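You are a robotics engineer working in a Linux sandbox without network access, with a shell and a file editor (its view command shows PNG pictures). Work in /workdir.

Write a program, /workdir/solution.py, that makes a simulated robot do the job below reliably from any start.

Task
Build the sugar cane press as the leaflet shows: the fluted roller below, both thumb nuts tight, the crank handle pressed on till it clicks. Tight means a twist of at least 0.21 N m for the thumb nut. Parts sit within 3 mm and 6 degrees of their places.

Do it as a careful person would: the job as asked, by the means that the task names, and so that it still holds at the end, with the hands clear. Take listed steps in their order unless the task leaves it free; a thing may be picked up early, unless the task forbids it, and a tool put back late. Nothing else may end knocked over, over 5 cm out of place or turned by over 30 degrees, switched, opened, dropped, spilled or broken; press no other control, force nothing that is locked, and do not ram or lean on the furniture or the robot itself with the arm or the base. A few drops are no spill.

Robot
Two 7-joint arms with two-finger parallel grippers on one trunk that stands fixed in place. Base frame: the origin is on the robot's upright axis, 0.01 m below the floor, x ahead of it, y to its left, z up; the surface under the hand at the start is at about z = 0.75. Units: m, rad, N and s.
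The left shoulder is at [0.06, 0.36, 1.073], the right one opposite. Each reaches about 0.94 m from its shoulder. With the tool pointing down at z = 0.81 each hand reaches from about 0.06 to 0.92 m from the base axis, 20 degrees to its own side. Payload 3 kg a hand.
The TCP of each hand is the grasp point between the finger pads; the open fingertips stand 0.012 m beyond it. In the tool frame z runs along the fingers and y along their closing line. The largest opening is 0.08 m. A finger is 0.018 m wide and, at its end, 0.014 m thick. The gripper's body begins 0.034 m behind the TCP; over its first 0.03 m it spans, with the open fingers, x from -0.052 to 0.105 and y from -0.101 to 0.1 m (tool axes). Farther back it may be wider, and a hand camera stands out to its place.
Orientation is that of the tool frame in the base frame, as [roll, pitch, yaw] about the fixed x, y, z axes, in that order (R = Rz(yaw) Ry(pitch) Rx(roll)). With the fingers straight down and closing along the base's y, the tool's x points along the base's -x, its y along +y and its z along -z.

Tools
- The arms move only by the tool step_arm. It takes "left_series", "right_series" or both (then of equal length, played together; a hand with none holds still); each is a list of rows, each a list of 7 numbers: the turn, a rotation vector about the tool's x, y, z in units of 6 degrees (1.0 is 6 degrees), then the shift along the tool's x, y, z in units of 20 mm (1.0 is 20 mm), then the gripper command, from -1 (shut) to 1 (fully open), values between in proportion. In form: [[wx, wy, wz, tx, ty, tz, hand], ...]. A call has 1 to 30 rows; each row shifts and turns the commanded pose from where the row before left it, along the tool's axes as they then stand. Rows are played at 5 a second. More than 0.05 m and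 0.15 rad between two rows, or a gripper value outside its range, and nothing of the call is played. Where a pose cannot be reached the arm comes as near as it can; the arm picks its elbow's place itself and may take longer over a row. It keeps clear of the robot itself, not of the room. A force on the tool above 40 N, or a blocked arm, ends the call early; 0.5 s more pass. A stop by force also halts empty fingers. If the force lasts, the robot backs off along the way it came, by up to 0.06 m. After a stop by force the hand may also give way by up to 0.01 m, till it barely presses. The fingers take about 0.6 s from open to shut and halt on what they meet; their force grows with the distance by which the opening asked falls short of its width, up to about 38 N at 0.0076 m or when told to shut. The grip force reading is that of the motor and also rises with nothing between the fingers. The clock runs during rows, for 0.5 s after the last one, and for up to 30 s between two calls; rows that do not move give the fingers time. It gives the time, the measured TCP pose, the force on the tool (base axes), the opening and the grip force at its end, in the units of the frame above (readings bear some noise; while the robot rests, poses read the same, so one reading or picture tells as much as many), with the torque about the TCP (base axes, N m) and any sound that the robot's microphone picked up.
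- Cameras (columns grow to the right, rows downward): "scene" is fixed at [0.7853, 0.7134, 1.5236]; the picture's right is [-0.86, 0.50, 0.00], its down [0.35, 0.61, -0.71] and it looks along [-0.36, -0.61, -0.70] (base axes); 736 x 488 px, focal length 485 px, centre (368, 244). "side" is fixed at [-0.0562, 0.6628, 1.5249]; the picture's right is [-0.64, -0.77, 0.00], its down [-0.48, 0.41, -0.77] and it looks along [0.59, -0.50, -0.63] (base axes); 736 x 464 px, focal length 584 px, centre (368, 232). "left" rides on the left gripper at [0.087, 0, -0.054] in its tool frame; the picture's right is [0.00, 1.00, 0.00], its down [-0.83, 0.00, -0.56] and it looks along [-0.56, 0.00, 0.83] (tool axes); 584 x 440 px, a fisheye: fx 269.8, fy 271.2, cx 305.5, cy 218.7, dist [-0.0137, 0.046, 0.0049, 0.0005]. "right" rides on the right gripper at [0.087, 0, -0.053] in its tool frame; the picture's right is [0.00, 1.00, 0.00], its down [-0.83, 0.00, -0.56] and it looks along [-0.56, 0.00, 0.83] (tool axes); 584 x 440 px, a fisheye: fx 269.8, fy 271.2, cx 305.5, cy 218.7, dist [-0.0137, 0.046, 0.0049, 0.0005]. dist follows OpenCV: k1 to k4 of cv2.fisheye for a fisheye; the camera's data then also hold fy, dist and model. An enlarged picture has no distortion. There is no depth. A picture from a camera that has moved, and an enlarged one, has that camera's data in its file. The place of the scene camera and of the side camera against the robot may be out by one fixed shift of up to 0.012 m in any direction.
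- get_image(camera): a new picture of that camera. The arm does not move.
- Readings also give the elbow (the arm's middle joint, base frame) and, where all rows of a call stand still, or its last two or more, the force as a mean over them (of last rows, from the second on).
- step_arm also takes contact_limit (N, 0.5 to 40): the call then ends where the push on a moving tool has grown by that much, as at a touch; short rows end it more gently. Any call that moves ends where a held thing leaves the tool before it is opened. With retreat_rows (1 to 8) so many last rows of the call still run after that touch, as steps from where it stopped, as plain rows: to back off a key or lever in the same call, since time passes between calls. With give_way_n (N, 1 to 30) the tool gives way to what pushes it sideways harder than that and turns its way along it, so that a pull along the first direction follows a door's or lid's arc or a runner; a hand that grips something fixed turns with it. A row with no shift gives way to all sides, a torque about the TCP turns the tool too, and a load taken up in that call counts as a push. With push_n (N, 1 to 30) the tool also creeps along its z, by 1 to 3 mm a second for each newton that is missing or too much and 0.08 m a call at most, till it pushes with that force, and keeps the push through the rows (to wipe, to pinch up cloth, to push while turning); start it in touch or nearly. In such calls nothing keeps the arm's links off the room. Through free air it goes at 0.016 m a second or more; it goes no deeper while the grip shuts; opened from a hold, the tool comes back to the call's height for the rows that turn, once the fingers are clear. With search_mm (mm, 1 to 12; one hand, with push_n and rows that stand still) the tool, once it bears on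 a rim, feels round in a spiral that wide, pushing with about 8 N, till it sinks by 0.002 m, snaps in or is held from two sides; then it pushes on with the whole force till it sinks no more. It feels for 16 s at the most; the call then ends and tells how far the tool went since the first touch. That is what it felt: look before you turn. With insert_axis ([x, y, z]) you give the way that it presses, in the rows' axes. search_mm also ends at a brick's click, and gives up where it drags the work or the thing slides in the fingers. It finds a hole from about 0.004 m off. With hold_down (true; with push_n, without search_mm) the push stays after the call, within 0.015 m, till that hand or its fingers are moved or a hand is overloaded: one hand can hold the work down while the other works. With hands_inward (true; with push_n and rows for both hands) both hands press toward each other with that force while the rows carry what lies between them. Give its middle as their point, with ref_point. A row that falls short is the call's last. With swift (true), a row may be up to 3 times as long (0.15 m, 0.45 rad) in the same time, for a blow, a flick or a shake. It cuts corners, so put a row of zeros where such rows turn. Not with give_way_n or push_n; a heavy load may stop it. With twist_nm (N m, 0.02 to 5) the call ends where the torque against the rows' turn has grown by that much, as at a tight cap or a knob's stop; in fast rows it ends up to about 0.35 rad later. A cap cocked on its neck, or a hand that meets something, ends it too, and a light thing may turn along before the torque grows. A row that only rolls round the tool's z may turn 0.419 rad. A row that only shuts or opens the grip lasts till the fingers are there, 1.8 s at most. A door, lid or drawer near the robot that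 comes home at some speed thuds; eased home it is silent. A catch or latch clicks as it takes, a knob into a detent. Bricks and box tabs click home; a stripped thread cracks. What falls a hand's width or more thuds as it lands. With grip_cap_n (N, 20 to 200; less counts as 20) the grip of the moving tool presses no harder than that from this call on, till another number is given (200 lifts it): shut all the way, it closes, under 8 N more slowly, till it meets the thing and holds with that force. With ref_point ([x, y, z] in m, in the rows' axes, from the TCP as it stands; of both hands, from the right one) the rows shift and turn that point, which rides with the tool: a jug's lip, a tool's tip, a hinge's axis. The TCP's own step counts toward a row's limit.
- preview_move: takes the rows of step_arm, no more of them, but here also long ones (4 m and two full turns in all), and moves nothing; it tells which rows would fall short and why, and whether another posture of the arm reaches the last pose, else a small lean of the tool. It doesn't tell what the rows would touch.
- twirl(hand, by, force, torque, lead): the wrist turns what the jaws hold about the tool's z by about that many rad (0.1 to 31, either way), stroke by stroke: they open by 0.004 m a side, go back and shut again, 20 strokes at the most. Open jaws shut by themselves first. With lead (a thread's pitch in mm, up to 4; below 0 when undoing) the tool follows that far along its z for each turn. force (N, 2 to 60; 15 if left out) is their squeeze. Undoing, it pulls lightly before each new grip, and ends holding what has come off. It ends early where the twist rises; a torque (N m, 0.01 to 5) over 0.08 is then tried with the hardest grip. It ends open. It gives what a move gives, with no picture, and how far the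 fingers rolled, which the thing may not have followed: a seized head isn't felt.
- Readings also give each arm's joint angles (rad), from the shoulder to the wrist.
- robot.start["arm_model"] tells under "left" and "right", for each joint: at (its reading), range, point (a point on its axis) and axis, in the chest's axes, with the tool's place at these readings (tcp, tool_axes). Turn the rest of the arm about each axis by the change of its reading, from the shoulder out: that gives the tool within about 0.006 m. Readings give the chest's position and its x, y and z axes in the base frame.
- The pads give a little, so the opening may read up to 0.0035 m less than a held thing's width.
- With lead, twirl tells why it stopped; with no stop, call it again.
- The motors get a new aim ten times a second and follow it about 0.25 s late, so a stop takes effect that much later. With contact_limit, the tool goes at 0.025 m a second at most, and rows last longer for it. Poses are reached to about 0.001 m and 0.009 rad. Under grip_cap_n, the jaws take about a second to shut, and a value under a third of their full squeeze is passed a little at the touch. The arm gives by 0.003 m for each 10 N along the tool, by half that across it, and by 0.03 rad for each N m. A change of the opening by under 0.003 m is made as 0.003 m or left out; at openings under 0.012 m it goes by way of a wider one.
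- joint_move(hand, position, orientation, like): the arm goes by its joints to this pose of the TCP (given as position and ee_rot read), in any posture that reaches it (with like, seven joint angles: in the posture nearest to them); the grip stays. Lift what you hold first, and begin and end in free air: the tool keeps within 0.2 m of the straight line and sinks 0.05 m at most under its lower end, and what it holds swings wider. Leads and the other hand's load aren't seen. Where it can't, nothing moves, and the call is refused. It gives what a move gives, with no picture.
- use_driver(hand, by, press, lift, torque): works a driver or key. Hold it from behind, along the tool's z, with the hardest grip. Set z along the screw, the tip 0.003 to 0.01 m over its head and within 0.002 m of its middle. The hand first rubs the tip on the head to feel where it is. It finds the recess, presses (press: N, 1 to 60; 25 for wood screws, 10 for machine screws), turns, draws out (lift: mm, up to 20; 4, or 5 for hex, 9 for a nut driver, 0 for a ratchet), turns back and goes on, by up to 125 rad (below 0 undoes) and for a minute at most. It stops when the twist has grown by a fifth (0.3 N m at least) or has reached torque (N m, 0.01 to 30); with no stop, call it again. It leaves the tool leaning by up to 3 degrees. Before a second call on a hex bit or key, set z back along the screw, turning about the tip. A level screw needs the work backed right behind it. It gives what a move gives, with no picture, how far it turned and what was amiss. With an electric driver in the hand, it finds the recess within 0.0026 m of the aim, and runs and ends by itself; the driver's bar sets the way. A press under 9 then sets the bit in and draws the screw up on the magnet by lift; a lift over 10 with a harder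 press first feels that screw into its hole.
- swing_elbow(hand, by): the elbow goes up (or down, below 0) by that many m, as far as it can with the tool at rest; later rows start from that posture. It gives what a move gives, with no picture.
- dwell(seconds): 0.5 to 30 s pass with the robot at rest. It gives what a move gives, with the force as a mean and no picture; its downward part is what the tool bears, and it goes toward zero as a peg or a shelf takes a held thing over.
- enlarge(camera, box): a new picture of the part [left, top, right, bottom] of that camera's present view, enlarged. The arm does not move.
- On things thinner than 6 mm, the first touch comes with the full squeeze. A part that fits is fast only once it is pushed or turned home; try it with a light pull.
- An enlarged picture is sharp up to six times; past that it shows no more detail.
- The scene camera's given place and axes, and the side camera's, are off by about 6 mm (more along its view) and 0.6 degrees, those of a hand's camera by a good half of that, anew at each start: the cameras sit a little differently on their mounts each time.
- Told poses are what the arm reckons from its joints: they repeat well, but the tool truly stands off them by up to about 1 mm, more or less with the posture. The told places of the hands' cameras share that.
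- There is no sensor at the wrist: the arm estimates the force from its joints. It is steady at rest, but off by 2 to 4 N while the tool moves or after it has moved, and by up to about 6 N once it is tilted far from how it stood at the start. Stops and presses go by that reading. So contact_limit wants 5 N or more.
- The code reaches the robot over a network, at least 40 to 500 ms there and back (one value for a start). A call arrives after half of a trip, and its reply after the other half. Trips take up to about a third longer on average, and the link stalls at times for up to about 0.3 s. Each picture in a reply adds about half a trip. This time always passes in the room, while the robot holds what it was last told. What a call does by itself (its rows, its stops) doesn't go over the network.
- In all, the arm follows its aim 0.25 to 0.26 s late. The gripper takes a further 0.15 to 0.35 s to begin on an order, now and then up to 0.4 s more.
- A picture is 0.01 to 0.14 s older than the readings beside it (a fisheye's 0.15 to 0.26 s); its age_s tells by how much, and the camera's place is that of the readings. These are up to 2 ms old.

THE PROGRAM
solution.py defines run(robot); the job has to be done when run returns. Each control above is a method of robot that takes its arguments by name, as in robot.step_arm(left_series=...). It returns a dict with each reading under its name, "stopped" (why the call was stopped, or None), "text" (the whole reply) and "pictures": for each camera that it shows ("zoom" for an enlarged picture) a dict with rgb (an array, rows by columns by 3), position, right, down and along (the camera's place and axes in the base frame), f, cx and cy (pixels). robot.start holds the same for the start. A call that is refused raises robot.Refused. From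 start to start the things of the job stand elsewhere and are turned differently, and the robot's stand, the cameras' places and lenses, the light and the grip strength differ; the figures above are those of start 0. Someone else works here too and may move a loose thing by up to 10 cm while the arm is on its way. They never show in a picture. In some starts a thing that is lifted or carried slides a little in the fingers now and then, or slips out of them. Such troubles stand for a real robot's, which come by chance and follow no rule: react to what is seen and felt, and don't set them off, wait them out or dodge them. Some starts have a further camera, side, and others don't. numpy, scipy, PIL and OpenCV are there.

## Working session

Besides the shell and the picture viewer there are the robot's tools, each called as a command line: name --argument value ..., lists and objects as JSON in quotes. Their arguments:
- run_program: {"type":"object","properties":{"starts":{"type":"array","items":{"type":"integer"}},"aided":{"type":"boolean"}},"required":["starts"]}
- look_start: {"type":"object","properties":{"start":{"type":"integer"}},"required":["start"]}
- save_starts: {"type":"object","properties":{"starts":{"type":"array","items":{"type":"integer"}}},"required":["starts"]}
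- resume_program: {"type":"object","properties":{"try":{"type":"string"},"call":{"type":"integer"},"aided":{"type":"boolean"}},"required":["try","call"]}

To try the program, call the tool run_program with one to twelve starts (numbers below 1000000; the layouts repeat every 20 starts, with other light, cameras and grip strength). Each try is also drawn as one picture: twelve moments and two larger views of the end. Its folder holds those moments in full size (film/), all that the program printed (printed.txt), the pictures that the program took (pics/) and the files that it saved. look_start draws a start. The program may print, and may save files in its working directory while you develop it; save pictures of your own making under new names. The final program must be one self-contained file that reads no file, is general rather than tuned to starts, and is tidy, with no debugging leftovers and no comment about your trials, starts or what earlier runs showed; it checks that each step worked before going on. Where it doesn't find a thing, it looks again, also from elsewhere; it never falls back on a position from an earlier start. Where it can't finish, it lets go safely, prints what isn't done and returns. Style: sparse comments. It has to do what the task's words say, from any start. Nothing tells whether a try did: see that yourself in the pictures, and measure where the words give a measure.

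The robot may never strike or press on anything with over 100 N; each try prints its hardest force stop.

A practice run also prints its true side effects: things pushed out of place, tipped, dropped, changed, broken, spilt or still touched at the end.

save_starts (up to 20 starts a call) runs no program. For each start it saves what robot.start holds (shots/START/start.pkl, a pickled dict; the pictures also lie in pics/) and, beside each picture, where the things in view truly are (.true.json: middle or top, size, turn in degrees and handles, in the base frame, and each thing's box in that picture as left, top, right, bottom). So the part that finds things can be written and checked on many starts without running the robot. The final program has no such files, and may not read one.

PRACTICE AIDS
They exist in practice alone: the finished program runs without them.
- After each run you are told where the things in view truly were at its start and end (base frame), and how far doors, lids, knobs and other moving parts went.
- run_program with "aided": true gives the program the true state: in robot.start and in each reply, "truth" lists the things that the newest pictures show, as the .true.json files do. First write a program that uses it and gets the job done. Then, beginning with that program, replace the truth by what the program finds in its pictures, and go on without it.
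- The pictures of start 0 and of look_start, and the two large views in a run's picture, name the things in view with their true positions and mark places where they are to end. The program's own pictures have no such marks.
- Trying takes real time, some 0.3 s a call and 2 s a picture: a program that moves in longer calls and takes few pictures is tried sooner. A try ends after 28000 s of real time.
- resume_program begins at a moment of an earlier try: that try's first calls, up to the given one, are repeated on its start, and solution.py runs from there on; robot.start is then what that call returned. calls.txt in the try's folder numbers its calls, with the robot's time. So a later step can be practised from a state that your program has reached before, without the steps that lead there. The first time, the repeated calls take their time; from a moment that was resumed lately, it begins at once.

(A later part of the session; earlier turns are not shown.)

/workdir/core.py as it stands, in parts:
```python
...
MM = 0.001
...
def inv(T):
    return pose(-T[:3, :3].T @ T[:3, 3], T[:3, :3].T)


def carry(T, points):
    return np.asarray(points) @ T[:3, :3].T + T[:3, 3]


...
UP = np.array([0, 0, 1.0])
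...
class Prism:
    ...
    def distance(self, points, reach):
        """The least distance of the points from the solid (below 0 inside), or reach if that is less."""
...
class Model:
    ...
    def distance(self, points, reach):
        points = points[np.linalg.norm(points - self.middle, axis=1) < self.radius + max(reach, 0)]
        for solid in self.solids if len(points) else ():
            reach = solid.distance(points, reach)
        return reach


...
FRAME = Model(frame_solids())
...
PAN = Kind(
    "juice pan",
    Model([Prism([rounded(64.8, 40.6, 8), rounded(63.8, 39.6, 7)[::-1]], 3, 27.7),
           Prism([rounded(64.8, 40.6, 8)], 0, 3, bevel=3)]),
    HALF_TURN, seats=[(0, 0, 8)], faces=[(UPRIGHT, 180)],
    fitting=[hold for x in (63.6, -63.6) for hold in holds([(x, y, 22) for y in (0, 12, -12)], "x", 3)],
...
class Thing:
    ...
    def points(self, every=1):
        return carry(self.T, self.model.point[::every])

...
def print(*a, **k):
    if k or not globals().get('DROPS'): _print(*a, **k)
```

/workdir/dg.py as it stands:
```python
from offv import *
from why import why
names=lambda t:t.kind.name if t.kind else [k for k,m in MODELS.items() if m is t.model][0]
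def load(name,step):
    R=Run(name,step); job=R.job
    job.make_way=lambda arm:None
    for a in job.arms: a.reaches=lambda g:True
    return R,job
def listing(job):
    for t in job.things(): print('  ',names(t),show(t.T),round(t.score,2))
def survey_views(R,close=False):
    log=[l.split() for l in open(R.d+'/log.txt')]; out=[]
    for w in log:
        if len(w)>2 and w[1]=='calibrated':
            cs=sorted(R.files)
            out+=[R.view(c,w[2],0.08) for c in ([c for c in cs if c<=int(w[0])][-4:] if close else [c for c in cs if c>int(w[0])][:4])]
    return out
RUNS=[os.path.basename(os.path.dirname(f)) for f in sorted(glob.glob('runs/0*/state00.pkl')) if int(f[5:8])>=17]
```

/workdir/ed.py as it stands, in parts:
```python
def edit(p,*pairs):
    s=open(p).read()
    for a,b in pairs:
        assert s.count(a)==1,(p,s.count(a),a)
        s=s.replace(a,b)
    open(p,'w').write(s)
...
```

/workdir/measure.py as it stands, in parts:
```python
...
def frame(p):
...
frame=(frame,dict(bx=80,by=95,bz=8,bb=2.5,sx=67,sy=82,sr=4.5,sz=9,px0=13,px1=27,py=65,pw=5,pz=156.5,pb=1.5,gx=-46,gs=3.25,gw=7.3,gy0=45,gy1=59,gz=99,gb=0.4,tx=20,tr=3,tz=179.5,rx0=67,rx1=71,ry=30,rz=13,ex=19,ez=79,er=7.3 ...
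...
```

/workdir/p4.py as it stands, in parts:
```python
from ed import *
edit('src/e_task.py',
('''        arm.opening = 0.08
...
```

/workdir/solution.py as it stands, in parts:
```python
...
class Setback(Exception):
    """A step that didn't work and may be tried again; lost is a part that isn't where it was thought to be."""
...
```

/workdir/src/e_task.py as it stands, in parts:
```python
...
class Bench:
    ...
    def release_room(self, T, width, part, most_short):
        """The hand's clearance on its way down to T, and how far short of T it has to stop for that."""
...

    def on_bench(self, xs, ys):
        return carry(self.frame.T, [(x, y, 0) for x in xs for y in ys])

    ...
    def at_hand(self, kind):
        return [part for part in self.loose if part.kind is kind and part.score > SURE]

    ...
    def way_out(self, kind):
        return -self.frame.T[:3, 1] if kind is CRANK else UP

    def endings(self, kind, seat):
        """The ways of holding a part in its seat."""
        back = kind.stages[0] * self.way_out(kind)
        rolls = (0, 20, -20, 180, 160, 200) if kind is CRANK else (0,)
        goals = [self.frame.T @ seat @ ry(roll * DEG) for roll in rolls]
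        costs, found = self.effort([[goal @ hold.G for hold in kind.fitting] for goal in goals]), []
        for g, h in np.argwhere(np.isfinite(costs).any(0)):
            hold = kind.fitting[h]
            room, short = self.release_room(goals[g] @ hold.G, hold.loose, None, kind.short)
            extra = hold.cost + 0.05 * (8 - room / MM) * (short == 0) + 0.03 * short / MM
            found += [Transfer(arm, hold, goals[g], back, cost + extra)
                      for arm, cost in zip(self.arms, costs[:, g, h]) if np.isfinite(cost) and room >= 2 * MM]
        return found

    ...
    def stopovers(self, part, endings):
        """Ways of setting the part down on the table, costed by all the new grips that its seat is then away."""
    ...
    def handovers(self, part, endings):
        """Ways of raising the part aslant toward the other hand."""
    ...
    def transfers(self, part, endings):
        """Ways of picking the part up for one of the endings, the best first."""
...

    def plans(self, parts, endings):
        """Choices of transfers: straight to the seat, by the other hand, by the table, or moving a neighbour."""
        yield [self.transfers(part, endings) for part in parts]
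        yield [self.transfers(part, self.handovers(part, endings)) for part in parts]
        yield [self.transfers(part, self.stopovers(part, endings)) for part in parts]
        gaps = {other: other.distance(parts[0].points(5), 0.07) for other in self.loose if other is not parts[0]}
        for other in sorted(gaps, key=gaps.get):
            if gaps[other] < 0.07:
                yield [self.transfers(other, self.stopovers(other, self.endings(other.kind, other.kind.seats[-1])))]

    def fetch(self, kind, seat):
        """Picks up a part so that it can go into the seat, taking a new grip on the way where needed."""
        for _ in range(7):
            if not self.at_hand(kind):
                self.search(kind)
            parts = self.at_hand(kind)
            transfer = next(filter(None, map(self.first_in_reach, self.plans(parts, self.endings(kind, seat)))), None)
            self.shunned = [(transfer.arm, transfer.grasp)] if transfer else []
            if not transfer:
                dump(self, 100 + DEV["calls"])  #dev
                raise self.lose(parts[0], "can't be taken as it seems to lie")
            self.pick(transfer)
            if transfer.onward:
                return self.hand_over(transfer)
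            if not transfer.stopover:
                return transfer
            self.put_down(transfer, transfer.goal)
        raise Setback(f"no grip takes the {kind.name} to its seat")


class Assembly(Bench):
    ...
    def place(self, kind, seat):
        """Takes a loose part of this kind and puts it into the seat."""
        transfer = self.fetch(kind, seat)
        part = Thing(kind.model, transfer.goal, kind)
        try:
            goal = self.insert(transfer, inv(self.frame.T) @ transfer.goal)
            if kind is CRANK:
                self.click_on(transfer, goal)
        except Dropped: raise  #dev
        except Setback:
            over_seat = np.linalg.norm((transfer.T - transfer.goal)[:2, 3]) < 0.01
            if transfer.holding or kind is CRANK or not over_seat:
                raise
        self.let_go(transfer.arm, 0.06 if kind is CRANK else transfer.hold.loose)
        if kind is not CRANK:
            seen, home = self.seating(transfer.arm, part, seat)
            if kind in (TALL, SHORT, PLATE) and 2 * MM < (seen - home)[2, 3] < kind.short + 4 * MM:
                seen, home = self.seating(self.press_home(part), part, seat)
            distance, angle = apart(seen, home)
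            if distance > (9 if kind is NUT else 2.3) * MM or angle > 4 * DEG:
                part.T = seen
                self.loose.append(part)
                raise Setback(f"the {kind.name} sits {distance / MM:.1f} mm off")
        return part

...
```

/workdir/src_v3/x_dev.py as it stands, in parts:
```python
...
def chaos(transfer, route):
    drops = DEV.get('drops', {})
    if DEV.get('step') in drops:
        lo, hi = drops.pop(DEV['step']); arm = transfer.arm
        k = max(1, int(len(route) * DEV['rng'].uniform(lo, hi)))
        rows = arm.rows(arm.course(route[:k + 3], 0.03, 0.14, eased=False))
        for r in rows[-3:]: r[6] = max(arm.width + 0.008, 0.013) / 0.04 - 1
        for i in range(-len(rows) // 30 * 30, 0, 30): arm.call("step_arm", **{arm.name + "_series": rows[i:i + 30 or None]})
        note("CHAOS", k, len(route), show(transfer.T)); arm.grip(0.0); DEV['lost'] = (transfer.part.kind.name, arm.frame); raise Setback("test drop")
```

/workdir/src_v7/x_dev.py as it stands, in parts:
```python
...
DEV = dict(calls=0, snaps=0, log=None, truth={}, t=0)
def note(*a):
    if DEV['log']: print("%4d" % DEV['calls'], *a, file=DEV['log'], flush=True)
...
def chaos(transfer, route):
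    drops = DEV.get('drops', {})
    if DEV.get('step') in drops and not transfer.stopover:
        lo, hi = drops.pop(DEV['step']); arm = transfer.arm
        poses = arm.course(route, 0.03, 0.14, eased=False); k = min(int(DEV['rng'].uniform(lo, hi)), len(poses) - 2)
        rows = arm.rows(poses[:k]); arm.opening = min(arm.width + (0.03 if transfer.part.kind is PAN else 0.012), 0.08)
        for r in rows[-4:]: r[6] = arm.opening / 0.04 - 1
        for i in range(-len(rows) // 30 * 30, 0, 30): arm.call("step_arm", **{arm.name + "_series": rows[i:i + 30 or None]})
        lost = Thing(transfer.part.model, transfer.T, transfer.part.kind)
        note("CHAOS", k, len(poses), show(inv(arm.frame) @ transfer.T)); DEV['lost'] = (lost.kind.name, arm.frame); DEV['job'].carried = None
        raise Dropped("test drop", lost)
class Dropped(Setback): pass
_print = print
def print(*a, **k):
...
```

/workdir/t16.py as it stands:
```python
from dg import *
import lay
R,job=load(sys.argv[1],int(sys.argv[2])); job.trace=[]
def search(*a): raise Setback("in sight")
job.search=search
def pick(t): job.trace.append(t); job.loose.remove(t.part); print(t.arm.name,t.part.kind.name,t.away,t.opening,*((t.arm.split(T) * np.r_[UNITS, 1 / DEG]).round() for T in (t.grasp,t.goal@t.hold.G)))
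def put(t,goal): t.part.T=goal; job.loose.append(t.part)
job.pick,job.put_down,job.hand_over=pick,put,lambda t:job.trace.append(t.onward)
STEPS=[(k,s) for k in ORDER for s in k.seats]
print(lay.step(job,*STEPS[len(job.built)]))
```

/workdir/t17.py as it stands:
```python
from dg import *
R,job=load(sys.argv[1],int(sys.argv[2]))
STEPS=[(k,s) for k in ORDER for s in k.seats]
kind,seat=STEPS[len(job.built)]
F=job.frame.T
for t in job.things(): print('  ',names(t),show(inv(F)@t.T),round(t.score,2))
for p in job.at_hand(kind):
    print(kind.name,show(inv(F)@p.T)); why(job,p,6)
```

run_program --starts '[301,303,308]'

```text
start 301: the program ran to its end; ended at 1177 s after 445 calls; force stops 0; side effects: none; picture: runs/039_start301/film.png
truly, at the start (base frame, m): juice pan middle [0.428, 0.194, 0.745], turned -123.0 degrees; fluted roller middle [0.44, -0.473, 0.763], turned 173.0 degrees; smooth roller middle [0.524, -0.457, 0.763], turned 177.0 degrees; tall block middle [0.496, -0.034, 0.758], turned 161.0 degrees; short block middle [0.393, -0.152, 0.743], turned 20.0 degrees; tall block middle [0.348, 0.053, 0.758], turned 178.0 degrees; short block middle [0.428, -0.023, 0.743], turned -120.0 degrees; top bridge middle [0.651, -0.082, 0.744], turned -77.0 degrees; feed plate middle [0.681, 0.129, 0.787], turned -118.0 degrees; thumb nut middle [0.42, -0.094, 0.741], turned 167.0 degrees; thumb nut middle [0.372, -0.267, 0.741], turned -144.0 degrees; crank handle middle [0.308, -0.542, 0.743], turned -23.0 degrees; plate rest middle [0.681, 0.129, 0.743], turned -118.0 degrees; cane press leaflet middle [0.818, -0.248, 0.864], turned -90.0 degrees
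truly, at the end (base frame, m): juice pan middle [0.522, -0.217, 0.753], turned 86.0 degrees; fluted roller middle [0.52, -0.235, 0.811], turned 175.0 degrees; smooth roller middle [0.522, -0.217, 0.864], turned -5.0 degrees; tall block middle [0.527, -0.152, 0.838], turned 85.0 degrees; short block middle [0.516, -0.282, 0.876], turned 85.0 degrees; tall block middle [0.516, -0.282, 0.838], turned 85.0 degrees; short block middle [0.528, -0.153, 0.876], turned -95.0 degrees; top bridge middle [0.522, -0.218, 0.902], turned -95.0 degrees; feed plate middle [0.476, -0.213, 0.838], turned 85.0 degrees; thumb nut middle [0.547, -0.154, 0.907], turned 145.0 degrees; thumb nut middle [0.496, -0.28, 0.907], turned -69.0 degrees; crank handle middle [0.511, -0.346, 0.786], turned 169.0 degrees
Trying again: the juice pan isn't where it was seen.

start 303: the program ran to its end; ended at 1074 s after 412 calls; force stops 0; side effects: none; picture: runs/039_start303/film.png
truly, at the start (base frame, m): juice pan middle [0.476, 0.138, 0.758], turned 35.0 degrees; fluted roller middle [0.55, -0.503, 0.775], turned 171.0 degrees; smooth roller middle [0.635, -0.49, 0.775], turned 174.0 degrees; tall block middle [0.686, -0.157, 0.77], turned 22.0 degrees; short block middle [0.702, -0.078, 0.755], turned -66.0 degrees; tall block middle [0.538, -0.067, 0.77], turned -168.0 degrees; short block middle [0.476, -0.074, 0.755], turned 49.0 degrees; top bridge middle [0.636, 0.015, 0.757], turned -4.0 degrees; feed plate middle [0.635, 0.182, 0.8], turned -108.0 degrees; thumb nut middle [0.406, -0.086, 0.754], turned -43.0 degrees; thumb nut middle [0.389, -0.362, 0.754], turned 80.0 degrees; crank handle middle [0.434, -0.615, 0.756], turned -41.0 degrees; plate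 rest middle [0.635, 0.182, 0.756], turned -108.0 degrees; cane press leaflet middle [0.811, -0.384, 0.876], turned -95.0 degrees; roller rest middle [0.593, -0.488, 0.75], turned -93.0 degrees
truly, at the end (base frame, m): juice pan middle [0.529, -0.227, 0.766], turned 86.0 degrees; fluted roller middle [0.528, -0.245, 0.823], turned 176.0 degrees; smooth roller middle [0.53, -0.227, 0.876], turned -4.0 degrees; tall block middle [0.525, -0.291, 0.85], turned -94.0 degrees; short block middle [0.534, -0.162, 0.888], turned -94.0 degrees; tall block middle [0.534, -0.162, 0.85], turned 86.0 degrees; short block middle [0.525, -0.291, 0.888], turned -94.0 degrees; top bridge middle [0.529, -0.227, 0.914], turned -94.0 degrees; feed plate middle [0.484, -0.223, 0.85], turned 86.0 degrees; thumb nut middle [0.505, -0.29, 0.919], turned -46.0 degrees; thumb nut middle [0.554, -0.163, 0.919], turned -28.0 degrees; crank handle middle [0.52, -0.356, 0.798], turned -3.0 degrees

start 308: the program ran to its end; ended at 502 s after 238 calls; force stops 0; side effects: none; picture: runs/039_start308/film.png
truly, at the start (base frame, m): juice pan middle [0.409, -0.016, 0.76], turned -31.0 degrees; fluted roller middle [0.595, -0.415, 0.778], turned -159.0 degrees; smooth roller middle [0.662, -0.361, 0.778], turned -156.0 degrees; tall block middle [0.438, 0.3, 0.773], turned 88.0 degrees; short block middle [0.76, 0.089, 0.758], turned 178.0 degrees; tall block middle [0.437, 0.168, 0.773], turned 175.0 degrees; short block middle [0.706, 0.27, 0.758], turned 48.0 degrees; top bridge middle [0.592, 0.119, 0.759], turned 18.0 degrees; feed plate middle [0.566, 0.272, 0.802], turned -91.0 degrees; thumb nut middle [0.598, -0.223, 0.756], turned -39.0 degrees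; thumb nut middle [0.407, -0.451, 0.756], turned 5.0 degrees; crank handle middle [0.421, -0.338, 0.758], turned 31.0 degrees; plate rest middle [0.566, 0.272, 0.758], turned -91.0 degrees; palm knob middle [0.451, 0.573, 0.764], turned -88.0 degrees
truly, at the end (base frame, m): juice pan middle [0.609, -0.113, 0.772], turned -91.0 degrees; fluted roller middle [0.595, -0.415, 0.778], turned -159.0 degrees; smooth roller middle [0.662, -0.361, 0.778], turned -156.0 degrees; tall block middle [0.438, 0.3, 0.773], turned 88.0 degrees; short block middle [0.76, 0.089, 0.758], turned 178.0 degrees; tall block middle [0.437, 0.168, 0.773], turned 175.0 degrees; short block middle [0.706, 0.27, 0.758], turned 48.0 degrees; top bridge middle [0.592, 0.119, 0.759], turned 18.0 degrees; feed plate middle [0.566, 0.272, 0.802], turned -91.0 degrees; thumb nut middle [0.431, -0.25, 0.761], turned 61.0 degrees; thumb nut middle [0.407, -0.451, 0.756], turned 5.0 degrees; crank handle middle [0.421, -0.338, 0.758], turned 31.0 degrees; cane press leaflet middle [0.913, -0.134, 0.879], turned -86.0 degrees; roller rest middle [0.624, -0.38, 0.753], turned -63.0 degrees; plate rest middle [0.566, 0.272, 0.758], turned -91.0 degrees
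Trying again: the juice pan isn't where it was seen.
Trying again: the juice pan isn't in its seat.
Trying again: the right hand didn't arrive (stopped in row 7 (right hand): the held thing left the tool; the commanded pose is now the measured one).
Trying again: the juice pan can't be taken as it seems to lie.
Trying again: the juice pan can't be taken as it seems to lie.
Trying again: the juice pan can't be taken as it seems to lie.
Trying again: the juice pan can't be taken as it seems to lie.
EXC the juice pan can't be taken as it seems to lie
```

```bash
cd /workdir && awk '$1>=53' runs/039_start308/log.txt | grep -v "^ *5[34]   found" | sed -E 's/ +/ /g' | cut -c1-150 | head -70; ls runs/039_start308/*.jpg | xargs -n1 basename | tr '\n' ' '
```

```text
 54 STEP 0 juice pan 75.8 71
 54 plan left cost 0.65 width 0.003 [443. 40. 769. 4. 6. 0. -31.] [ 653. -109. 777. 7. 0. 0. -88.]
 57 sighted 0.79 [-1.07 -0.96 -0.91 -0.09 -0.05 -0.16]
 59 sighted 0.0 [-5.08 3.46 -0. -0. -0. 5.1 ]
 59 SETBACK the juice pan isn't where it was seen
 69 guess juice pan 0.91 [-162.9 21.9 -0.6 -0.5 -0.3 56.3]
 78 found juice pan [-162.8 22.5 -1. -1.5 -0.6 56.5] 0.91
 78 plan left cost 0.64 width 0.003 [458. -41. 768. 3. 5. 0. -31.] [ 653. -109. 777. 7. 0. 0. -88.]
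 81 sighted 0.76 [-0.08 -0.15 -1.15 -0. -0.01 0.02]
 83 sighted 0.83 [ 0.09 -0.75 0.88 0.01 -0. -0.43]
 87 gripped [-0.31 0.27 0.93 -0.02 -0.15 -0.13] width 2.9 42.4
 88 carry 27 [38, 81, 81, 79, 63, 75, 155, 155, 136]
 89 STOP step_arm stopped in row 30 (left hand): the held thing left the tool; the commanded pose is now the measured one
 93 seated 0.25 [ 0.8 -0.1 0. -0. -0. 0.1] high 0.12 [ 0. -0.1 2.5 0. -0. 0. ]
 93 SETBACK the juice pan isn't in its seat
 95 SHORT left hand out of reach, approached as far as the arm can: row 5 (row 5: the arm is stretched; short by 0.009 m and 0.0 rad)
 105 guess juice pan 0.91 [ 19.1 -2.6 12. -4.3 0.3 176.5]
 114 found juice pan [19.3 -2.4 11.4 0.1 -2.9 -3.4] 0.92
 114 plan right stop cost 3.10 width 0.027800000000000002 [ 598. -227. 766. 18. -1. 0. 87.] [428. 23. 768. -5. 17. 0. 197.]
 117 sighted 0.89 [-0.4 1.24 0.1 -0.01 0. -0.24]
 119 sighted 0.9 [-0.13 -0.18 0.28 -0.01 -0. -0.31]
 123 gripped [ 0.09 -0.21 0.01 -0.28 -0.17 -0.04] width 27.0 42.1
 124 carry 40 [37, 50, 37, 51, 57, 57, 57, 81, 81, 68, 69, 133, 69, 50]
 126 STOP step_arm stopped in row 7 (right hand): the held thing left the tool; the commanded pose is now the measured one
 126 SETBACK the right hand didn't arrive (stopped in row 7 (right hand): the held thing left the tool; the commanded pose is now the measured one)
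 136 guess thumb nut 0.92 [-102.7 17.4 18.8 145.5 103.2 -0.8]
 145 found thumb nut [-102.6 17. 19.4 -150.3 -98.7 3. ] 0.91
 145 plan right stop cost 6.34 width 0.027800000000000002 [482. -98. 764. -6. -52. -0. 174.] [ 433. -257. 766. 17. 32. 0. 152.]
 149 sighted 0.82 [-0.01 -0.17 -0.95 0. -0. -0.61]
 151 sighted 0.92 [-0.18 -0.31 0.7 0. -0. -0.45]
 155 gripped [-0.28 0.07 0.81 -0.26 0.28 -0.38] width 26.7 41.7
 156 PREVIEW right hand would fall short: row 5, 6, 7, 8, 10, 11, 12, 13, 14 (row 5: joint 6 at its end (1 is at the shoulder); short by 0.018 m and 0
 157 PREVIEW right hand would fall short: row 5, 6, 7, 8, 9, 10, 11, 12, 13, 14, 15 (row 5: joint 6 at its end (1 is at the shoulder); short by 0.021 
 158 PREVIEW right hand would fall short: row 12, 13, 14, 15, 16, 17 (row 12: joint 3, 6 at its end (1 is at the shoulder); short by 0.007 m and 0.07 
 159 PREVIEW right hand would fall short: row 4, 5, 6, 7, 8, 9, 10, 11, 12, 13, 14, 15, 16, 17 (row 4: joint 6 at its end (1 is at the shoulder); shor
 159 carry high
 161 in hand 0.55 0.66 0.49 [-1.72 0.24 1.49 0. 2.04 0.02] SLID
 163 put down [ 0.33 -0.07 1.22 -0.13 0.18 -0.29]
 165 SETBACK the juice pan can't be taken as it seems to lie
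 175 guess juice pan 0.86 [20.2 -3.1 9. 0. -3.4 -3.4]
 184 found juice pan [19.3 -2.6 11.2 -0.1 -2.9 -3.4] 0.88
 184 SETBACK the juice pan can't be taken as it seems to lie
 193 guess juice pan 0.79 [19.2 -3.1 11.5 -0.2 -3.1 -3.3]
 202 found juice pan [ 19.2 -2.3 11. -4.6 -0.2 176.6] 0.8
 202 SETBACK the juice pan can't be taken as it seems to lie
 211 guess juice pan 0.71 [ 19.2 -3.2 11.2 -4.1 0.9 176.4]
 220 found juice pan [19.2 -2.7 11. -0.1 -2.9 -3.4] 0.72
 220 SETBACK the juice pan can't be taken as it seems to lie
 229 guess juice pan 0.63 [ 19. -3. 11.5 -4.6 0.6 176.5]
 238 found juice pan [19.4 -2.7 11.4 -0.3 -3.2 -3.4] 0.64
 238 SETBACK the juice pan can't be taken as it seems to lie
 238 FAILED 0 the juice pan can't be taken as it seems to lie
Traceback (most recent call last):
 File "solution.py", line 2085, in run
 try: job.install(*steps[n])
 ~~~~~~~~~~~^^^^^^^^^^^
 File "solution.py", line 1958, in install
 part = self.persist(self.place, kind, seat)
 File "solution.py", line 1947, in persist
 return step(*arguments)
 File "solution.py", line 1903, in place
 transfer = self.fetch(kind, seat)
 File "solution.py", line 1740, in fetch
 raise self.lose(parts[0], "can't be taken as it seems to lie")
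<run_path>.Setback: the juice pan can't be taken as it seems to lie
s0057_pick.jpg s0059_pick.jpg s0075_found.jpg s0081_pick.jpg s0083_pick.jpg s0093_seat.jpg s0111_found.jpg s0117_pick.jpg s0119_pick.jpg s0142_found.jpg s0149_pick.jpg s0151_pick.jpg s0181_found.jpg s0199_found.jpg s0217_found.jpg s0235_found.jpg 
```

```bash
cd /workdir && ls runs/039_start308/*.pkl; python3 t17.py 039_start308 284 | tail -12; cat > t21.py <<'E'
from dg import *
R,job=load(sys.argv[1],int(sys.argv[2]))
p=job.at_hand(PAN)[0]
for d in np.arange(0,0.1,0.01): print(round(d,2), round(job.frame.distance(p.points(4)+d*UP,0.01)/MM,1),end=' | ')
E
python3 t21.py 039_start308 284
```

```text
runs/039_start308/state00.pkl
runs/039_start308/state265.pkl
runs/039_start308/state284.pkl
runs/039_start308/state302.pkl
runs/039_start308/state320.pkl
runs/039_start308/state338.pkl
   juice pan [19.3 -2.6 11.2 -0.1 -2.9 -3.4] 0.88
juice pan [19.3 -2.6 11.2 -0.1 -2.9 -3.4]
  any 10.1 FRAME [1.2, 0.6] 0.003 [-0.0, -3.0, -0.0, -91.0] [64.0, 0.0, 22.0]
  any 10.1 FRAME [0.8, 0.5] 0.003 [-0.0, -3.0, -0.0, -91.0] [64.0, 20.0, 22.0]
  any 10.1 FRAME [1.2, 0.6] 0.003 [-0.0, -3.0, -0.0, -91.0] [64.0, 0.0, 22.0]
  any 10.1 FRAME [1.0, 0.6] 0.003 [-0.0, -3.0, -0.0, -91.0] [64.0, 12.0, 22.0]
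  ok  10.1 FRAME [1.2, 0.6] 0.003 [-0.0, -3.0, -0.0, -91.0] [64.0, 0.0, 22.0]
  ok  10.1 FRAME [0.8, 0.5] 0.003 [-0.0, -3.0, -0.0, -91.0] [64.0, 20.0, 22.0]
  ok  10.1 FRAME [1.2, 0.6] 0.003 [-0.0, -3.0, -0.0, -91.0] [64.0, 0.0, 22.0]
  ok  10.1 FRAME [1.0, 0.6] 0.003 [-0.0, -3.0, -0.0, -91.0] [64.0, 12.0, 22.0]
  ok  10.1 FRAME [1.2, 0.5] 0.003 [-0.0, -3.0, -0.0, -91.0] [64.0, -12.0, 22.0]
  ok  10.1 FRAME [1.2, 0.6] 0.003 [-0.0, -3.0, -0.0, -91.0] [-64.0, 0.0, 22.0]
0.0 -0.1 | 0.01 3.9 | 0.02 3.9 | 0.03 3.9 | 0.04 3.9 | 0.05 3.9 | 0.06 3.9 | 0.07 3.9 | 0.08 4.1 | 0.09 4.2 | 
```

```bash
cd /workdir && cat > t21.py <<'E'
from dg import *
R,job=load(sys.argv[1],int(sys.argv[2]))
p=job.at_hand(PAN)[0]
E=job.endings(PAN,PAN.seats[0]); print(len(E))
print(len(list(job.transfers(p,E))))
E
python3 t21.py 039_start308 284
```

```text
0
0
```

```bash
cd /workdir && cat > /tmp/e4.py <<'E'
from ed import *
edit('src/e_task.py',
 ('''    def endings(self, kind, seat):
        """The ways of holding a part in its seat."""
        back = kind.stages[0] * self.way_out(kind)
''','''    def endings(self, part, seat):
        """The ways of holding a part in its seat."""
        kind = part.kind
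        back = kind.stages[0] * self.way_out(kind)
'''),
 ("self.release_room(goals[g] @ hold.G, hold.loose, None, kind.short)","self.release_room(goals[g] @ hold.G, hold.loose, part, kind.short)"),
 ('''    def plans(self, parts, endings):''','''    def plans(self, parts, seat):'''),
 ('''        yield [self.transfers(part, endings) for part in parts]
        yield [self.transfers(part, self.handovers(part, endings)) for part in parts]
        yield [self.transfers(part, self.stopovers(part, endings)) for part in parts]
''','''        endings = {part: self.endings(part, seat) for part in parts}
        yield [self.transfers(part, endings[part]) for part in parts]
        yield [self.transfers(part, self.handovers(part, endings[part])) for part in parts]
        yield [self.transfers(part, self.stopovers(part, endings[part])) for part in parts]
'''),
 ("self.endings(other.kind, other.kind.seats[-1])","self.endings(other, other.kind.seats[-1])"),
 ('''            parts = self.at_hand(kind)
            transfer = next(filter(None, map(self.first_in_reach, self.plans(parts, self.endings(kind, seat)))), None)
''','''            parts = self.at_hand(kind)
            parts = [part for part in parts if self.on_press(part.middle)] or parts
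            transfer = next(filter(None, map(self.first_in_reach, self.plans(parts, seat))), None)
'''),
 ('''    def on_bench(self, xs, ys):''','''    def on_press(self, point):
        return (np.abs(carry(inv(self.frame.T), point)) < FRAME.point.max(0))[:2].all()

    def on_bench(self, xs, ys):'''))
E
PYTHONPATH=. python3 /tmp/e4.py && python3 mk.py 12 && python3 t16.py 039_start308 284; for f in runs/0[23]*/log.txt; do grep -A3 -E "CHAOS" $f | grep -B3 "TRUE juice" | grep -E "CHAOS|TRUE" | sed -E 's/ +/ /g' | tr '\n' ' ' | sed "s|^|${f:5:12}|" | sed -E 's/\[ ?([-0-9.]+ [-0-9.]+ [-0-9.]+) [^]]*\]/[\1]/' | awk 'NF{print}'; done; cat sumc.py
```

```text
left juice pan [0. 0. 1.] 0.024 [ 671. -114.  784.    7.   -3.    0.  -91.] [ 653. -109.  777.    7.    0.    0.  -88.]
ju:L0.6
030_start120 65 CHAOS 6 20 [439.9 186.6 852.5]  71 TRUE juice pan (-73, 214, 19) [ 1. 38.] -39 tilt 4 
030_start121 67 CHAOS 18 30 [546. -63.1 902.1]  73 TRUE juice pan (11, 187, 19) [-0. 37.] 130 tilt 3 
030_start123 66 CHAOS 24 31 [525.1 -182.7 938.]  72 TRUE juice pan (-139, 71, 18) [ 0. 37.] 105 tilt 3 
030_start124 65 CHAOS 21 30 [469.1 -57.2 942.6]  71 TRUE juice pan (-37, 211, 21) [ 8. 36.] -105 tilt 180 
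030_start127 65 CHAOS 20 29 [494.5 -52.3 932.8]  71 TRUE juice pan (25, 138, 19) [ 1. 38.] 109 tilt 5 
030_start128 64 CHAOS 21 28 [544.3 -112.2 882.2]  72 TRUE juice pan (-78, -1, 27) [-1. 54.] -86 tilt 11 
030_start133 65 CHAOS 4 30 [491.2 254.9 746.7]  70 TRUE juice pan (-124, 339, 18) [ 2. 33.] 106 tilt 1 
030_start135 65 CHAOS 19 29 [509.7 -130.2 930.1]  73 TRUE juice pan (75, 223, 18) [-1. 37.] -170 tilt 6 
030_start136 65 CHAOS 6 13 [573.6 254.8 750.2]  70 TRUE juice pan (-67, 429, 17) [-0. 33.] -25 tilt 2 
030_start138 65 CHAOS 15 40 [377.2 55.9 817.8]  71 TRUE juice pan (-107, 274, 42) [ 1. 84.] 137 tilt 26 
032_start161 85 CHAOS 12 40 [-35.2 296. 15.8]  90 TRUE juice pan (-47, 317, 13) [-1. 27.] -101 tilt 0 
032_start163 66 CHAOS 11 38 [-40.9 265.5 22.5]  71 TRUE juice pan (-50, 292, 18) [ 0. 36.] 68 tilt 4 
032_start165 65 CHAOS 16 45 [-6.3 259.6 63.4]  70 TRUE juice pan (-11, 278, 14) [ 0. 28.] 155 tilt 0 
032_start167 66 CHAOS 12 35 [-74.7 237.8 21.7]  71 TRUE juice pan (-86, 267, 13) [ 0. 28.] 82 tilt 0 
032_start169 66 CHAOS 27 57 [-168.2 50.8 36.9]  71 TRUE juice pan (-129, 66, 37) [21. 53.] -162 tilt 2 
032_start171 66 CHAOS 13 38 [-108.4 202.1 13.9]  71 TRUE juice pan (-125, 232, 14) [ 0. 28.] -34 tilt 0 
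032_start173 65 CHAOS 25 37 [-17.3 136.1 168.6]  70 TRUE juice pan (-55, 127, 20) [-0. 40.] 124 tilt 8 
032_start175 65 CHAOS 8 35 [176.5 211.7 39.1]  70 TRUE juice pan (200, 251, 14) [ 0. 28.] -48 tilt 0 
032_start177 94 CHAOS 8 34 [-100.7 284.2 21.2]  101 TRUE juice pan (-123, 322, 14) [ 1. 29.] 111 tilt 0 
032_start179 66 CHAOS 16 38 [-70.1 216.1 41.2]  71 TRUE juice pan (-87, 272, 19) [-1. 38.] -102 tilt 5 
037_start220 66 CHAOS 11 27 [-68. 195.2 86.7]  71 TRUE juice pan (-87, 234, 18) [ 0. 36.] -40 tilt 4 
037_start222 65 CHAOS 7 38 [-109.9 380.5 37.8]  72 TRUE juice pan (-100, 407, 13) [-1. 27.] 165 tilt 0 
037_start224 66 CHAOS 19 37 [-50.6 164.3 66.3]  71 TRUE juice pan (-78, 225, 29) [-0. 57.] 101 tilt 22 
037_start226 66 CHAOS 8 34 [-48.2 252.7 13.1]  71 TRUE juice pan (-62, 271, 13) [-0. 28.] -94 tilt 0 
037_start228 65 CHAOS 21 30 [-35.6 82.2 193.4]  70 TRUE juice pan (13, 256, 21) [ 8. 37.] -7 tilt 180 
037_start230 66 CHAOS 5 26 [-161.9 113.3 36.]  71 TRUE juice pan (-181, 141, 14) [-0. 28.] 2 tilt 0 
037_start232 65 CHAOS 21 35 [-30.7 139.8 144.2]  70 TRUE juice pan (-33, 150, 14) [-1. 27.] 90 tilt 0 
037_start234 65 CHAOS 6 38 [-44.6 393.5 13.8]  72 TRUE juice pan (-56, 418, 13) [-1. 27.] 140 tilt 0 
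037_start236 65 CHAOS 22 34 [-54.7 160.5 120.4]  70 TRUE juice pan (-76, 222, 17) [ 0. 34.] 19 tilt 5 
037_start238 66 CHAOS 26 58 [-86.5 311.1 43.]  71 TRUE juice pan (-82, 338, 13) [-1. 27.] 95 tilt 0 
import sys,glob,re
for d in sorted(glob.glob('runs/%s_*'%sys.argv[1])):
    out=[]; cur=None
    for l in open(d+'/log.txt'):
        w=l.split()
        if len(w)<2: continue
        if w[1]=='STEP': cur=dict(n=w[3][:5],c=int(w[0]),s=0,f='',d=0); out.append(cur)
        if cur:
            if w[0].isdigit(): cur['e']=int(w[0])
            if w[1]=='SETBACK' and 'test drop' not in l: cur['s']+=1
            if w[1]=='CHAOS': cur['d']+=1
            if w[1]=='FAILED': cur['f']='FAIL'
    print(d[-3:],*['%s@%d+%d%s%s'%(c['n'],c['c'],c['e']-c['c'],'/s%d'%c['s'] if c['s'] else '',c['f']) for c in out if c['s'] or c['f'] or c['e']-c['c']>125],'drops',sum(c['d'] for c in out))
```

```bash
cd /workdir && cat > /tmp/e5.py <<'E'
from ed import *
edit('src/e_task.py',("        except Dropped: raise  #dev\n",""))
edit('src/x_dev.py',
 ("k = min(int(DEV['rng'].uniform(lo, hi)), len(poses) - 2)","k = max(4, min(int(DEV['rng'].uniform(lo, hi) + len(poses) * (lo < 0)), len(poses) + 4)); poses += poses[-1:] * 4"),
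 ("; DEV['job'].carried = None\n        raise Dropped(\"test drop\", lost)\nclass Dropped(Setback): pass\n","\n        raise Setback(\"test drop\")\n"),
 ('note("CHAOS", k, len(poses),','note("CHAOS", k, len(poses) - 4,'))
E
PYTHONPATH=. python3 /tmp/e5.py && DROPS='{n:(-5,4) for n in range(12)}' python3 mk.py 12; tail -32 solution.py | head -9
```

```text
        lost = Thing(transfer.part.model, transfer.T, transfer.part.kind)
        note("CHAOS", k, len(poses) - 4, show(inv(arm.frame) @ transfer.T)); DEV['lost'] = (lost.kind.name, arm.frame)
        raise Setback("test drop")
_print = print
def print(*a, **k):
    if k or not globals().get('DROPS'): _print(*a, **k)
STATE=''
LAST=12
DROPS={n:(-5,4) for n in range(12)}
```

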